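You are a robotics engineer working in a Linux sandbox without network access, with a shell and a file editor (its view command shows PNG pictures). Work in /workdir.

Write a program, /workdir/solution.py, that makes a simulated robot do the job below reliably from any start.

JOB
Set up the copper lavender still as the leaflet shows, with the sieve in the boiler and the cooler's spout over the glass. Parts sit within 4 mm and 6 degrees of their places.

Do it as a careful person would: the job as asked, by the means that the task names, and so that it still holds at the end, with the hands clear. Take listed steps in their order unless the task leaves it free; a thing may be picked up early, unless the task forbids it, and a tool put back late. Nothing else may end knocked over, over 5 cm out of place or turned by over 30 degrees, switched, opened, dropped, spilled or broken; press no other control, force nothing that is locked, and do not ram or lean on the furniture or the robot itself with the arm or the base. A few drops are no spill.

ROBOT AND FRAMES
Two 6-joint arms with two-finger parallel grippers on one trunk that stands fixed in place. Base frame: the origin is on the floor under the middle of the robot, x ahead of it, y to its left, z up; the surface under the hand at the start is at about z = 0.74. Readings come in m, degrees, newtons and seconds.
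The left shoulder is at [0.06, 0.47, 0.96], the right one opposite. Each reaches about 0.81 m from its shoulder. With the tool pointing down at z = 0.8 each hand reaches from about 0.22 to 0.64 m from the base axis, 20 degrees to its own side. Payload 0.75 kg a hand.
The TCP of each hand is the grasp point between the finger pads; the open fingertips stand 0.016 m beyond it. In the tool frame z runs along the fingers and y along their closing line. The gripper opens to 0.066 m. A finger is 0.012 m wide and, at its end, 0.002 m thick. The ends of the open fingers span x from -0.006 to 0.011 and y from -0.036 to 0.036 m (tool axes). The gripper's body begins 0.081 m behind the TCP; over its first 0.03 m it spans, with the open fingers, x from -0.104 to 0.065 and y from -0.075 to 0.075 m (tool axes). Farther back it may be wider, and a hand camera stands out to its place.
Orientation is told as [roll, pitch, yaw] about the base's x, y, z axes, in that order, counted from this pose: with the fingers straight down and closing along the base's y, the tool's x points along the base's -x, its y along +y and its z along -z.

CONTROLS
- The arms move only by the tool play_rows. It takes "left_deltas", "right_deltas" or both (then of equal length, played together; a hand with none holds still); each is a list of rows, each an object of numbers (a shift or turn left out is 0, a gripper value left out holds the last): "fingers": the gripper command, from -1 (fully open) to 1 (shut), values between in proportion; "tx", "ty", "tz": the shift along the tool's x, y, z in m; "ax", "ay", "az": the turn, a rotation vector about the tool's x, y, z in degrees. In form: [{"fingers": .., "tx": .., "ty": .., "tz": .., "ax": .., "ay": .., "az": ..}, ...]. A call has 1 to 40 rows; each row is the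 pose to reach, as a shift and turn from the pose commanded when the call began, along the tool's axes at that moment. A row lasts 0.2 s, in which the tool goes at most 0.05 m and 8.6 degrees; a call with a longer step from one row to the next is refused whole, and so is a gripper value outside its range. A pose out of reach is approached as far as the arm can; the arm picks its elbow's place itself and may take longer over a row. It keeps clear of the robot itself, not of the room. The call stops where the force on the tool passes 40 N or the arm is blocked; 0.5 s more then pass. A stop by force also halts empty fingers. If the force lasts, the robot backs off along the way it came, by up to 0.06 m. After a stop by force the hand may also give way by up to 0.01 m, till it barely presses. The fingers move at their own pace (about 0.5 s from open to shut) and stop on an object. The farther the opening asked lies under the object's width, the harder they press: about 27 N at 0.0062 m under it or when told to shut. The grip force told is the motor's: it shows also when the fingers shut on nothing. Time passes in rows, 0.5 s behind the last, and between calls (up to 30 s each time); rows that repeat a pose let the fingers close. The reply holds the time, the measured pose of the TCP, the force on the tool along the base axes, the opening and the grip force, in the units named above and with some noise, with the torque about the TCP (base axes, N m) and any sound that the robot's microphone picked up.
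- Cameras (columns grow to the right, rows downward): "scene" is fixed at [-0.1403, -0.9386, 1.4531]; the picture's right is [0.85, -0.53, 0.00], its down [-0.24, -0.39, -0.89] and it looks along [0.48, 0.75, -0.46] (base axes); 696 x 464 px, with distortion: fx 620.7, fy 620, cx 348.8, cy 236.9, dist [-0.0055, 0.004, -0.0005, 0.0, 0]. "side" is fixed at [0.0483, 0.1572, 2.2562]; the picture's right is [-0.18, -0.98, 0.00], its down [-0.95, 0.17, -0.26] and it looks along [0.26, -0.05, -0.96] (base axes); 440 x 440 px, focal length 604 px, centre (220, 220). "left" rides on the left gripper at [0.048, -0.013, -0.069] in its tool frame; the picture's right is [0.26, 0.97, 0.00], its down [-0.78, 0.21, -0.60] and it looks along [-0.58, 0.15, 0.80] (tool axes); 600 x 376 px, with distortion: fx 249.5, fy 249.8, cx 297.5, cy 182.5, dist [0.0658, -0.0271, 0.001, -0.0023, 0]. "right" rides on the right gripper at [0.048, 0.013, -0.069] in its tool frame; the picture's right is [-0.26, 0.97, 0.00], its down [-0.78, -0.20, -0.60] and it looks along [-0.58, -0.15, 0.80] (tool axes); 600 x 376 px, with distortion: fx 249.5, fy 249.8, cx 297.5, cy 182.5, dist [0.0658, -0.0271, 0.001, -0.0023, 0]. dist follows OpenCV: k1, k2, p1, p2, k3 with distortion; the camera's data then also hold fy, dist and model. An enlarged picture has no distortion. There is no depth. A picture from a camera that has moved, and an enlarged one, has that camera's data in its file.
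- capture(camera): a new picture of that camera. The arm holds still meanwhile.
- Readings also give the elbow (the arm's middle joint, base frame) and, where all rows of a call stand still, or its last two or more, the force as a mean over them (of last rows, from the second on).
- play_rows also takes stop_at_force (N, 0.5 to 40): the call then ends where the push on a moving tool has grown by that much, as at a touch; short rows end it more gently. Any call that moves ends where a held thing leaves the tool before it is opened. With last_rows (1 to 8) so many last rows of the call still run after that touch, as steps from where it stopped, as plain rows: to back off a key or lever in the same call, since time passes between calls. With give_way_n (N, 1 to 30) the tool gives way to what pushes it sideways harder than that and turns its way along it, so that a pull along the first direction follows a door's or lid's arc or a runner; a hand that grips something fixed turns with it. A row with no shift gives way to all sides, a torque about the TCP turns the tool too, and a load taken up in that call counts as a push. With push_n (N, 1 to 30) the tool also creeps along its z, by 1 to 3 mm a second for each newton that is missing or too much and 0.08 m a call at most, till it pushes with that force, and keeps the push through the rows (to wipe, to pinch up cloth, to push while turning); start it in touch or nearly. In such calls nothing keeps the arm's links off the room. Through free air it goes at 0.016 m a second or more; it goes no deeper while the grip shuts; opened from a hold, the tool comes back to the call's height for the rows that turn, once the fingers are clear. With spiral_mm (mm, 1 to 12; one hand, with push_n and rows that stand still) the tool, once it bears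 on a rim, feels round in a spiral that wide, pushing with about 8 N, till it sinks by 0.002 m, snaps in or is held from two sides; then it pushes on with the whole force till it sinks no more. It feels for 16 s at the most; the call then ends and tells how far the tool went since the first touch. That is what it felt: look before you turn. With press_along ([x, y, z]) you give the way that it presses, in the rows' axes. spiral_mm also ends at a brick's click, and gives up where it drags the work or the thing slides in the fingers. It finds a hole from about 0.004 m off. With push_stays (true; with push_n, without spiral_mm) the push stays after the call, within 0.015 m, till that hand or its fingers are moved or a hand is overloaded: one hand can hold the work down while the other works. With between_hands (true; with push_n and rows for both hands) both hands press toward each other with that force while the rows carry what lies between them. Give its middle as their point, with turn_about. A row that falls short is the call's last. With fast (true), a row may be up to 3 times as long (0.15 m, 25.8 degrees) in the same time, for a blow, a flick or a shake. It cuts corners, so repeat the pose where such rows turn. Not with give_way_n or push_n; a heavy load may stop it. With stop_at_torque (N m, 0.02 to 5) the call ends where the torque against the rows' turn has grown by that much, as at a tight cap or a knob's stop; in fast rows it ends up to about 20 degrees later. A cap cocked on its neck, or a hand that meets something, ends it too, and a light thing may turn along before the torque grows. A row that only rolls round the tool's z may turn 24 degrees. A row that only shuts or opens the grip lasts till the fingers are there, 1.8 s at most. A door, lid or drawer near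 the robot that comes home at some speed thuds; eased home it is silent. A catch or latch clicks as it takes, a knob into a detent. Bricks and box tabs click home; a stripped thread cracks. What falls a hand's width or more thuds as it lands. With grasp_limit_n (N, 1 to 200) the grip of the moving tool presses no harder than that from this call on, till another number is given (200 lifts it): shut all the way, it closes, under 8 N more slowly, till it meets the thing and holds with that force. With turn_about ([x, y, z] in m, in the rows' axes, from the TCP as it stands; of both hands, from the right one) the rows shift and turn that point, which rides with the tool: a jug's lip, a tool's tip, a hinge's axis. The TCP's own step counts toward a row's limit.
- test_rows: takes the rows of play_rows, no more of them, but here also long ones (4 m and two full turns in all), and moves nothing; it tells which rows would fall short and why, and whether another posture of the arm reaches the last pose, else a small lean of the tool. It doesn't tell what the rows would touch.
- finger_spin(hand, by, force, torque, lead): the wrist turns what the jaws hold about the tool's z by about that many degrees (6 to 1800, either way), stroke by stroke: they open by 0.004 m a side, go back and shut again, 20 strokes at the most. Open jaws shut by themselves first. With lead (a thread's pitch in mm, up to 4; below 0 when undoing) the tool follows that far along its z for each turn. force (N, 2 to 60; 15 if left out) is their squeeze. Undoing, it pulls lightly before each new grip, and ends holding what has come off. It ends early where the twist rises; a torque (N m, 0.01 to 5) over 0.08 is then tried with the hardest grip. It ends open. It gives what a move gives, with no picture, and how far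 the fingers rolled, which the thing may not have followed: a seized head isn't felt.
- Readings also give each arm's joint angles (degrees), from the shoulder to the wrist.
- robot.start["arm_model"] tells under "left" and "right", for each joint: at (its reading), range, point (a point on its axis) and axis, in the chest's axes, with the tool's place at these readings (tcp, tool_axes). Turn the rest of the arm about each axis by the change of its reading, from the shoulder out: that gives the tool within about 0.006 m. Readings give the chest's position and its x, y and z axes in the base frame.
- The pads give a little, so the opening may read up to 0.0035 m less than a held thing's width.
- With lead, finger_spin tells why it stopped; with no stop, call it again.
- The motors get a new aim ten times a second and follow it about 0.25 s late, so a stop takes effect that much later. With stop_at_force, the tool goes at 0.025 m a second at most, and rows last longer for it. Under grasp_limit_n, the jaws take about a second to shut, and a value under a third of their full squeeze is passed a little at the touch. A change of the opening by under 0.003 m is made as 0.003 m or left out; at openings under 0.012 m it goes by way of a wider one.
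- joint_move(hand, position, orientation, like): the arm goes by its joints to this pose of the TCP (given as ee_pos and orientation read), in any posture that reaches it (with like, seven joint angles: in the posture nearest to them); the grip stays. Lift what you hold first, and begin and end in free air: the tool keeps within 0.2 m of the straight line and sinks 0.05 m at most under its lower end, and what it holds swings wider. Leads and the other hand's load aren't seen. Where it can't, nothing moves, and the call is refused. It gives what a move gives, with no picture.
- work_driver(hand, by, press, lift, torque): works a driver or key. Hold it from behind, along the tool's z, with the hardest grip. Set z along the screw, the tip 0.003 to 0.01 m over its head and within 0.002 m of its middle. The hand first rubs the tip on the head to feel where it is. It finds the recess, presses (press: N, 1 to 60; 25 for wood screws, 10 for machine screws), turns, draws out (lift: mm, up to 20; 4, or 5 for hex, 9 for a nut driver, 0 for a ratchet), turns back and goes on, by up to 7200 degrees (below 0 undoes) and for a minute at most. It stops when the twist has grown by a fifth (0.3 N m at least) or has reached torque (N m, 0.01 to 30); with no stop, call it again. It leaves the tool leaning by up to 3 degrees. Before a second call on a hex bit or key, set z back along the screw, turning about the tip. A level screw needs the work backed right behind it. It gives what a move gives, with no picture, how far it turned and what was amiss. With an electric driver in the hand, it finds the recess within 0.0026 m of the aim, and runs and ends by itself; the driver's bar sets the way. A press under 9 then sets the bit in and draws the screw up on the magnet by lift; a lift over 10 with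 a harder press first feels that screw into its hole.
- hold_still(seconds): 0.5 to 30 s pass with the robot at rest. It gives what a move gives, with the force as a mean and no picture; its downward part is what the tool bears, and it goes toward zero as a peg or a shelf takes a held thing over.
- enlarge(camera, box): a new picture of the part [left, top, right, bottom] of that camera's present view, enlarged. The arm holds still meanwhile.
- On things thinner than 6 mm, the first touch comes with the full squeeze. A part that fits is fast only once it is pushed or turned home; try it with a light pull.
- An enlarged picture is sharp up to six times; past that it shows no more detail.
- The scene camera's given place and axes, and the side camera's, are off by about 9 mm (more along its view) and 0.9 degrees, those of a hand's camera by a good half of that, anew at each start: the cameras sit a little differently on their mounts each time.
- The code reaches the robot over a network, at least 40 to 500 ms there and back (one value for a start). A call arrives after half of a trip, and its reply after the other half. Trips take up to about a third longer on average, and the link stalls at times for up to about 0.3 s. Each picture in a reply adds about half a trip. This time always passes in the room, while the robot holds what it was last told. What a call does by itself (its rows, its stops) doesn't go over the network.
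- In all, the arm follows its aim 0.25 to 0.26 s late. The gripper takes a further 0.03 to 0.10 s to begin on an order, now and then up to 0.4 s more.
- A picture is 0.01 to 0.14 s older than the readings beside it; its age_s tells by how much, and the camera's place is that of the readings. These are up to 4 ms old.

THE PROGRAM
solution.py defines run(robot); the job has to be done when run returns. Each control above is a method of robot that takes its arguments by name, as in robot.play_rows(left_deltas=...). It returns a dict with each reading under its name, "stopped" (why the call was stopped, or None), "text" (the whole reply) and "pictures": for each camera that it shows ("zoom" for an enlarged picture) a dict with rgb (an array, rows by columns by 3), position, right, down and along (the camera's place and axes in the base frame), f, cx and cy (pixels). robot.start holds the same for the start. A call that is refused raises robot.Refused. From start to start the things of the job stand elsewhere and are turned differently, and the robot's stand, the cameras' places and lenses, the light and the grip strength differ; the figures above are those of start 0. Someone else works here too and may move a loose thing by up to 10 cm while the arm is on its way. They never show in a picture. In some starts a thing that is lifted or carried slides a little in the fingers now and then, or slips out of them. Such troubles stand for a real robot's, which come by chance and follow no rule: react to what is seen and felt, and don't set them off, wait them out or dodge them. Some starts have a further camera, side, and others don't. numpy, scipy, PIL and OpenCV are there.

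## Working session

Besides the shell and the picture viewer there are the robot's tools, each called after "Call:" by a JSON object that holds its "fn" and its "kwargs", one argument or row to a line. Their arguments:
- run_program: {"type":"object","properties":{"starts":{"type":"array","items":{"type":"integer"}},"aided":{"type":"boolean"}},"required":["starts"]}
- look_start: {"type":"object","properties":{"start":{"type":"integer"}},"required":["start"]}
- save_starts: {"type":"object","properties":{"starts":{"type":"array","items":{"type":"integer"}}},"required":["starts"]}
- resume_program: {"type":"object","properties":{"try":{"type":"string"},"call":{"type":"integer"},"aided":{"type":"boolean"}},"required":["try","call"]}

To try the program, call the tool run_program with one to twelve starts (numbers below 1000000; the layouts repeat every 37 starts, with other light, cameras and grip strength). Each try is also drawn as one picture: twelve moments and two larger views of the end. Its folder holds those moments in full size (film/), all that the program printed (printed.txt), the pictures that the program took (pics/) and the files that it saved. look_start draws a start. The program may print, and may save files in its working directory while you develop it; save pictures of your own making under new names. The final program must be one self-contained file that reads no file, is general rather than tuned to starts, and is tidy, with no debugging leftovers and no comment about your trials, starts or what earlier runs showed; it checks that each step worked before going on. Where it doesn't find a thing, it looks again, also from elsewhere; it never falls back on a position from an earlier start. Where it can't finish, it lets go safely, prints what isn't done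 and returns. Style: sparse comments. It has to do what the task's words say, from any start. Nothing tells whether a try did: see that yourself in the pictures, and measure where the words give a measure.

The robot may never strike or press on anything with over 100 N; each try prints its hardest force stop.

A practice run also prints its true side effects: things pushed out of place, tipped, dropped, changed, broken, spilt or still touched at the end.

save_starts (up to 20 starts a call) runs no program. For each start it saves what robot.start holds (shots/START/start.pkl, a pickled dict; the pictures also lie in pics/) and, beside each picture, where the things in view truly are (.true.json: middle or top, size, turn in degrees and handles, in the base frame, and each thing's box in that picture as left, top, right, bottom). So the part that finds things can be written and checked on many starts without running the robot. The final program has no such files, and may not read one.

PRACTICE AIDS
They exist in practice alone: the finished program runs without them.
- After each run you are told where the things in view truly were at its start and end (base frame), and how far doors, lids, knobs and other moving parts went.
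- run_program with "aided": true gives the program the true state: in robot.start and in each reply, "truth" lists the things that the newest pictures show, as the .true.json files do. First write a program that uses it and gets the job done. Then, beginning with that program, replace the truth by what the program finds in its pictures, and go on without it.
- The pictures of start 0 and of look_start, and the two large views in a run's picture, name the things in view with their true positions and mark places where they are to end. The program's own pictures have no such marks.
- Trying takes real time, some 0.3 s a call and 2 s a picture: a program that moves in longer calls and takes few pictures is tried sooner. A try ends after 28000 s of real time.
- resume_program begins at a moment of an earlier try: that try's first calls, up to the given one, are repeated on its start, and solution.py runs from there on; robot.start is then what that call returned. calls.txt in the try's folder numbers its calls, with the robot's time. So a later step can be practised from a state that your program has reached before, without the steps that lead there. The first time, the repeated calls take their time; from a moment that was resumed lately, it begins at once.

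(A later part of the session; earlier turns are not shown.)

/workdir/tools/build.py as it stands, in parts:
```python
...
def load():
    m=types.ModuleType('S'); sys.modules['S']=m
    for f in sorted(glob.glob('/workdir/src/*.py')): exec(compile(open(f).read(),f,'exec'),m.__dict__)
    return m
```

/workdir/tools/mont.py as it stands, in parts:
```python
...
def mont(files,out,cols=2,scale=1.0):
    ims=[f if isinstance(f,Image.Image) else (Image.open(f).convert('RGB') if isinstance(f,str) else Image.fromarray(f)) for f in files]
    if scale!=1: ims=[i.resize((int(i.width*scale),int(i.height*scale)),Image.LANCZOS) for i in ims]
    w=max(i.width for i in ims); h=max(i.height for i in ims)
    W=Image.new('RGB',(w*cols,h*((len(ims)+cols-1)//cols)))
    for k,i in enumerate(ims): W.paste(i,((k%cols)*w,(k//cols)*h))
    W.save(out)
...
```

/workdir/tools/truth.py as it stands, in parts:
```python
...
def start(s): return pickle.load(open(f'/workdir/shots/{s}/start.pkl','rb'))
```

```bash
cd /workdir; cat tools/dev.py tools/mk.py tools/truth.py tools/handdata.py tools/fing.py tools/x3.py; ls shots/0 shots/0/pics; python -c "
import json;print(json.dumps(json.load(open([__import__('glob').glob('shots/0/pics/*scene*.true.json')][0][0])))[:2500])"
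```

```text
import sys,pickle,time,glob,os
sys.path.insert(0,'/workdir/tools')
import build; S=build.load()
from S import *
from truth import truth,start
from mont import mont
np.set_printoptions(precision=4,suppress=True,linewidth=170)
def overlay(view,edges,scale=2,crop=None,label=None):
    im=cv2.resize(view.rgb,None,fx=scale,fy=scale,interpolation=cv2.INTER_CUBIC)
    for e in edges:
        if e.view is not view or not e.count: continue
        for uv,s in zip(e.uv,e.support()):
            c=(0,255,0) if s>0.35 else ((0,255,255) if s>0.12 else (0,0,255))
            cv2.circle(im,tuple(np.round(((uv+0.5)*scale-0.5)*16).astype(int)),14,c,-1,cv2.LINE_AA,4)
    if crop is not None:
        uv=np.concatenate([e.uv for e in edges if e.view is view and e.count and (crop is True or e.body is crop)])
        c=(uv.max(0)+uv.min(0))/2*scale; h=(uv.max(0)-uv.min(0)).max()*scale*0.56+6
        im=cv2.warpAffine(im,np.array([[2*h/440,0,c[0]-h],[0,2*h/440,c[1]-h]]),(440,440),flags=cv2.INTER_LINEAR|cv2.WARP_INVERSE_MAP)
    if label: cv2.putText(im,label,(4,16),0,0.5,(0,0,0),3); cv2.putText(im,label,(4,16),0,0.5,(255,255,255),1)
    return im
def ray(view,uv):
    xy=cv2.undistortPoints(np.array([[uv]],float),np.array([[view.f[0],0,view.c[0]],[0,view.f[1],view.c[1]],[0,0,1]]),view.dist)[0,0]
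    W=view.frame.world(); return W[:3,3],unit(W[:3,:3]@np.r_[xy,1])
def on_z(view,uv,z):
    o,d=ray(view,uv); return o+d*(z-o[2])/d[2]
def tri(*pairs):
    A=np.zeros((3,3));b=np.zeros(3)
    for v,uv in pairs:
        o,d=ray(v,uv); M=np.eye(3)-np.outer(d,d); A+=M; b+=M@o
    return np.linalg.solve(A,b)
def rectify(view,T,u0,u1,v0,v1,ppm=6,grid=10):
    """plane spanned by T's x (right) and z (up), mm"""
    us=np.arange(u0,u1,1/ppm); vs=np.arange(v1,v0,-1/ppm); U,V=np.meshgrid(us,vs)
    uv=view.project(carry(T,np.stack([U,0*U,V],-1).reshape(-1,3)*MM)).reshape(U.shape+(2,)).astype(np.float32)
    im=cv2.remap(view.rgb,uv,None,cv2.INTER_CUBIC); g=im.copy()
    for u in range(int(np.ceil(u0/grid))*grid,u1,grid): x=int((u-u0)*ppm); cv2.line(g,(x,0),(x,9999),(0,0,255),1); cv2.putText(im,str(u),(x+2,12),0,.4,(0,0,255),1);cv2.putText(g,str(u),(x+2,12),0,.4,(0,0,255),1)
    for v in range(int(np.ceil(v0/grid))*grid,v1,grid): y=int((v1-v)*ppm); cv2.line(g,(0,y),(9999,y),(0,0,255),1); cv2.putText(im,str(v),(2,y-2),0,.4,(0,0,255),1);cv2.putText(g,str(v),(2,y-2),0,.4,(0,0,255),1)
    return cv2.addWeighted(im,.55,g,.45,0)
import sys; sys.path.insert(0,'/workdir/tools')
import build
REC='''
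import pickle, time
LOG=[]
class Rec:
    def __init__(s,r): s.r=r; s.start=r.start; s.Refused=r.Refused; LOG.append(('start',{},r.start))
    def __getattr__(s,n):
        def f(**k):
            out=getattr(s.r,n)(**k); LOG.append((n,k,out)); return out
        return f
def save(): pickle.dump(LOG,open('log.pkl','wb'))
'''
if __name__=='__main__':
    open('/workdir/solution.py','w').write(build.source()+REC+open(sys.argv[1]).read())
import json,glob,pickle,numpy as np
def truth(s):
    d={}
    for c in ['side','scene','left','right']:
        try: j=json.load(open(f'/workdir/shots/{s}/pics/000_{c}.true.json'))
        except Exception: continue
        for t in j['things']: d.setdefault(t['name'],t)
    return d
def start(s): return pickle.load(open(f'/workdir/shots/{s}/start.pkl','rb'))
from modelfit import *
def rpose(r,h): return pose(r[h+'_ee_pos'],Rotation.from_euler('xyz',r[h+'_orientation'],degrees=True).as_matrix()@FINGERS_DOWN)
def rough_fingers(w): return Shape(*[Hull([(x,s*(w*500+y),z) for x,y,z in[(-6,-2,19),(7,-2,19),(-6,5,19),(7,5,19),(-18,-2,-60),(18,-2,-60),(-18,55,-50),(18,55,-50)]],drawn=False) for s in(-1,1)])
def load_hand(s,SH,B=None,poses=None):
    L=pickle.load(open(f'/workdir/runs/006_start{s}/log.pkl','rb')); B=B or true_bodies(s,SH); out=[]
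    B['coil'].T=pose(B['coil'].T[:3,3],turn(EZ*(truth(s)['cooling coil']['yaw']+26)*DEG))
    for i,(n,k,r) in enumerate(L):
        if n=='capture' and r.get('name') not in(None,'fingers','hand'):
            h=k['camera']; mount=inverse(rpose(L[0][2],h))@camera_pose(L[0][2]['pictures'][h]); C=camera_pose(r['pictures'][h]); T=C@inverse(mount)
            cam=Frame(C,cov=spread(8,3),pivot=inverse(mount)[:3,3])
            v=View(r['pictures'][h],cam); z=View(L[i+1][2]['pictures']['zoom'],cam)
            v.screens=z.screens=[Body('f',rough_fingers(.066),inverse(mount),cam)]
            if poses: cam.T=poses[len(out)]
            else:
                fit([v],list(B.values()),[cam]); cam.cov=cam.cov*9+spread(1,.5); fit([v,z],list(B.values()),[cam])
            out.append(dict(h=h,name=NAMES.get(r['name'],r['name']),cam=cam,v=v,z=z,T=T,C=C,mount=mount,q=np.array(L[i-1][2][h+'_joint angles']),cmd=L[i-1][1]))
    return B,out
if __name__=='__main__':
    from spec2 import SPEC
    SH={n:make(n,s) for n,s in SPEC.items()}; P={}
    for s in(0,12,5):
        t=time.time(); B,out=load_hand(s,SH); print(s,time.time()-t); P[s]=[o['cam'].T for o in out]
        for o in out[::2]:
            Tt=o['cam'].T@inverse(o['mount']); d=difference(Tt,o['T']); E=[Edges(o['v'],b,B.values(),4) for b in B.values()]; R=o['T'][:3,:3]
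            print(o['h'][0],o['q'][[0,1,3,4,5,6]].round(),'w',(d[:3]*1000).round(1),(d[3:]/DEG).round(1),'tool',(d[:3]@R*1000).round(1),(d[3:]@R/DEG).round(1),'%.2f %d'%agreement(E))
    pickle.dump(P,open('hp.pkl','wb'))
from handdata import *
def fingers(s):
    L=pickle.load(open(f'/workdir/runs/006_start{s}/log.pkl','rb')); out=[]
    for i,(n,k,r) in enumerate(L):
        if n=='capture' and r.get('name')=='fingers':
            h=k['camera']; mount=inverse(rpose(L[0][2],h))@camera_pose(L[0][2]['pictures'][h])
            out.append(dict(h=h,w=L[i-1][2][h+'_gripper_width'],pic=r['pictures'][h],mount=mount))
    return out
if __name__=='__main__':
    F=fingers(12); print([(f['h'],f['w']) for f in F])
    g=lambda im:(255*(im/255.)**.6).astype(np.uint8)
    mont([g(F[i]['pic']['rgb']) for i in(4,1,3,6)],'../view/a.png',2,1.5)
def run(robot):
    robot=Rec(robot)
    L,R=Arm(robot,'left'),Arm(robot,'right')
    L.jump(pose([.3,.62,1.1],hand_turn(30*DEG,0))); R.jump(pose([.35,-.4,1.1],hand_turn(10*DEG,10*DEG)))
    R.go(pose((.55,-.08,.97),hand_turn(38*DEG,35*DEG)))
    def q_at(e): return np.array([35,80-(e-11.2)/2-11.2-8,e,0,0,0])
    for e in[50,44,38,34,31,28,25,22,19,16,13,16,22,28,34,40,50]:
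        q=q_at(e); q[4]=145-q[1]-q[2]; C=links(q*DEG)[2]
        try: R.play([C,C,C])
        except Trouble as x: print(x)
        r=LOG[-1][2]; print(q[[1,2,4]].round(1),np.array(r['right_joint angles'])[[1,3,5]],(difference(R.reading(r),C)*np.r_[[1e3]*3,[1/DEG]*3]).round(1),round(r['t'],1))
    for e in[34,28,22,16]:
        q=q_at(e); q[4]=145-q[1]-q[2]
        try: R.jump(shifted(links(q*DEG)[2],R.shoulder))
        except robot.Refused as x: print(x); continue
        r=LOG[-1][2]; print('j',q[[1,2,4]].round(1),np.array(r['right_joint angles'])[[1,3,5]])
shots/0:
pics
start.pkl

shots/0/pics:
000_left.json
000_left.png
000_left.true.json
000_right.json
000_right.png
000_right.true.json
000_scene.json
000_scene.png
000_scene.true.json
000_side.json
000_side.png
000_side.true.json
{"time_s": 0.0, "things": [{"name": "spirit burner", "centre": [0.444, 0.043, 0.769], "size": [0.042, 0.042, 0.034], "yaw": -78.0, "tilt": 0, "foot_top_z": [0.752, 0.786], "box": [322, 276, 342, 294]}, {"name": "boiler", "centre": [0.645, 0.255, 0.784], "size": [0.088, 0.088, 0.064], "yaw": -90.0, "tilt": 0, "foot_top_z": [0.752, 0.816], "box": [339, 204, 374, 236]}, {"name": "sieve", "centre": [0.363, 0.164, 0.757], "size": [0.046, 0.046, 0.034], "yaw": -142.0, "tilt": 0, "foot_top_z": [0.74, 0.774]}, {"name": "column", "centre": [0.64, 0.16, 0.775], "size": [0.056, 0.055, 0.046], "yaw": 109.0, "tilt": 0, "foot_top_z": [0.752, 0.798], "box": [364, 224, 388, 250]}, {"name": "onion head", "centre": [0.532, 0.291, 0.782], "size": [0.063, 0.061, 0.06], "yaw": 179.0, "tilt": 0, "foot_top_z": [0.752, 0.812], "box": [298, 213, 323, 240]}, {"name": "cooler", "centre": [0.647, -0.21, 0.788], "size": [0.053, 0.078, 0.072], "yaw": -90.0, "tilt": 0, "foot_top_z": [0.752, 0.824], "box": [471, 277, 508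, 322]}, {"name": "cooling coil", "centre": [0.562, -0.248, 0.799], "size": [0.043, 0.043, 0.094], "yaw": 35.0, "tilt": 0, "foot_top_z": [0.752, 0.846], "box": [455, 294, 481, 346]}, {"name": "swan neck", "centre": [0.598, -0.31, 0.802], "size": [0.153, 0.018, 0.096], "yaw": -180.0, "tilt": 0, "foot_top_z": [0.754, 0.85], "box": [472, 298, 538, 359]}, {"name": "thermometer", "centre": [0.443, -0.141, 0.765], "size": [0.03, 0.03, 0.026], "yaw": -46.0, "tilt": 0, "foot_top_z": [0.752, 0.778], "box": [374, 317, 390, 332]}, {"name": "collecting glass", "centre": [0.47, -0.296, 0.776], "size": [0.036, 0.036, 0.048], "yaw": -168.0, "tilt": 0, "foot_top_z": [0.752, 0.8], "box": [436, 342, 458, 377]}, {"name": "still stand", "centre": [0.56, -0.02, 0.795], "size": [0.26, 0.15, 0.087], "yaw": -90.0, "tilt": 0, "foot_top_z": [0.752, 0.839], "box": [333, 237, 460, 327]}, {"name": "lavender still board", "centre": [0.55, -0.02, 0.772], "size": [0.68, 0.32, 0.064], "yaw": -90.0, "tilt": 0, "foot_top_z": [0.74, 0.804], "box": [288, 223, 566, 414]}]}
```

View /workdir/start0/pics/000_scene.png

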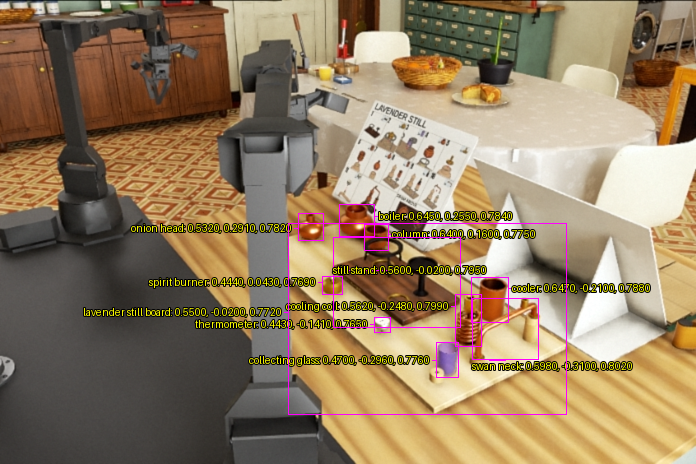

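```bash
cd /workdir/tools; cat mont.py build.py; python - <<'E'
from dev import *
L=pickle.load(open('/workdir/runs/006_start0/log.pkl','rb'))
ims=[]
for i,(n,k,r) in enumerate(L):
    if n=='capture' and r.get('name') not in(None,'fingers','hand'):
        h=k['camera']; p=r['pictures'][h]; print(i,h,r['name'],np.round(p['position'],3),np.round(p['along'],2)); ims.append(p['rgb'])
st=start(0)
mont([st['pictures']['left']['rgb'],st['pictures']['right']['rgb']]+ims[:2]+ims[-2:],'../view/a.png',2,1)
for s in range(0,37,3):
    st=start(s); print(s,np.round(st['left_ee_pos'],2),np.round(st['right_ee_pos'],2),list(st['pictures']))
E
```

```text
import sys
from PIL import Image
def mont(files,out,cols=2,scale=1.0):
    ims=[f if isinstance(f,Image.Image) else (Image.open(f).convert('RGB') if isinstance(f,str) else Image.fromarray(f)) for f in files]
    if scale!=1: ims=[i.resize((int(i.width*scale),int(i.height*scale)),Image.LANCZOS) for i in ims]
    w=max(i.width for i in ims); h=max(i.height for i in ims)
    W=Image.new('RGB',(w*cols,h*((len(ims)+cols-1)//cols)))
    for k,i in enumerate(ims): W.paste(i,((k%cols)*w,(k//cols)*h))
    W.save(out)
if __name__=='__main__':
    mont(sys.argv[4:],sys.argv[1],int(sys.argv[2]),float(sys.argv[3]))
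import glob,types,sys
def source(skip=()):
    return '\n\n'.join(open(f).read() for f in sorted(glob.glob('/workdir/src/*.py')) if not any(k in f for k in skip))
def load():
    m=types.ModuleType('S'); sys.modules['S']=m
    for f in sorted(glob.glob('/workdir/src/*.py')): exec(compile(open(f).read(),f,'exec'),m.__dict__)
    return m
15 left stand [0.471 0.17  1.031] [ 0.47 -0.64 -0.61]
18 left stand [ 0.431 -0.02   1.048] [ 0.17 -0.13 -0.98]
21 left stand [0.486 0.016 1.034] [-0.12 -0.35 -0.93]
24 left stand [0.487 0.098 1.038] [ 0.12 -0.13 -0.98]
27 left stand [0.403 0.01  1.004] [ 0.78 -0.44 -0.45]
30 left stand [ 0.411 -0.091  1.029] [ 0.36  0.22 -0.91]
33 left boiler [0.502 0.385 0.995] [ 0.6  -0.57 -0.56]
36 left sieve [0.419 0.223 1.034] [-0.27  0.13 -0.95]
39 left spirit burner [0.494 0.076 1.043] [-0.45  0.05 -0.89]
42 left onion head [0.554 0.349 1.032] [-0.25 -0.23 -0.94]
56 right stand [ 0.477 -0.113  1.018] [ 0.34  0.74 -0.58]
59 right stand [ 0.536 -0.165  1.064] [-0.1   0.22 -0.97]
62 right stand [ 0.523 -0.182  1.027] [-0.22  0.51 -0.83]
65 right stand [ 0.492 -0.002  1.035] [ 0.17  0.15 -0.97]
68 right stand [ 0.564 -0.145  1.012] [-0.07  0.07 -0.99]
71 right stand [ 0.499 -0.164  1.023] [-0.04  0.05 -1.  ]
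74 right neck [ 0.488 -0.271  1.043] [ 0.59 -0.16 -0.79]
77 right neck [ 0.445 -0.375  0.988] [ 0.89  0.24 -0.38]
80 right neck [ 0.576 -0.389  1.022] [-0.37  0.46 -0.81]
83 right neck [ 0.504 -0.368  1.031] [ 0.5   0.46 -0.74]
86 right neck [ 0.459 -0.336  1.004] [ 0.83  0.11 -0.54]
89 right neck [ 0.484 -0.244  1.032] [ 0.45 -0.4  -0.8 ]
92 right cooler [ 0.475 -0.162  1.015] [ 0.75 -0.13 -0.65]
95 right cooling coil [ 0.577 -0.196  1.063] [-0.24 -0.21 -0.95]
98 right collecting glass [ 0.395 -0.227  1.028] [ 0.49 -0.35 -0.8 ]
101 right thermometer [ 0.308 -0.203  1.009] [ 0.58  0.27 -0.76]
104 right cooler [ 0.611 -0.268  1.051] [-0.13  0.17 -0.98]
107 right cooling coil [ 0.407 -0.22   1.027] [ 0.72 -0.13 -0.68]
110 right collecting glass [ 0.351 -0.266  1.019] [ 0.58 -0.1  -0.81]
113 right thermometer [ 0.448 -0.102  1.025] [ 0.09 -0.49 -0.87]
0 [0.32 0.73 1.05] [ 0.27 -0.09  1.08] ['scene', 'right', 'left', 'side']
3 [0.34 0.07 1.04] [ 0.38 -0.27  1.08] ['scene', 'right', 'left', 'side']
6 [0.36 0.21 1.02] [ 0.32 -0.15  1.03] ['scene', 'right', 'left', 'side']
9 [0.39 0.24 1.01] [ 0.28 -0.09  1.06] ['scene', 'right', 'left', 'side']
12 [0.4  0.26 1.03] [ 0.35 -0.07  1.02] ['scene', 'right', 'left', 'side']
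15 [0.28 0.06 1.05] [ 0.38 -0.17  0.97] ['scene', 'right', 'left', 'side']
18 [0.4  0.13 0.97] [ 0.36 -0.21  1.05] ['scene', 'right', 'left', 'side']
21 [0.35 0.68 1.04] [ 0.32 -0.16  1.03] ['scene', 'right', 'left', 'side']
24 [0.31 0.16 1.08] [ 0.26 -0.12  1.09] ['scene', 'right', 'left', 'side']
27 [0.35 0.07 1.02] [ 0.42 -0.24  1.01] ['scene', 'right', 'left', 'side']
30 [0.26 0.12 1.09] [ 0.37 -0.19  1.02] ['scene', 'right', 'left', 'side']
33 [0.36 0.22 1.06] [ 0.33 -0.12  1.04] ['scene', 'right', 'left', 'side']
36 [0.34 0.09 0.99] [ 0.36 -0.28  1.06] ['scene', 'right', 'left', 'side']
```

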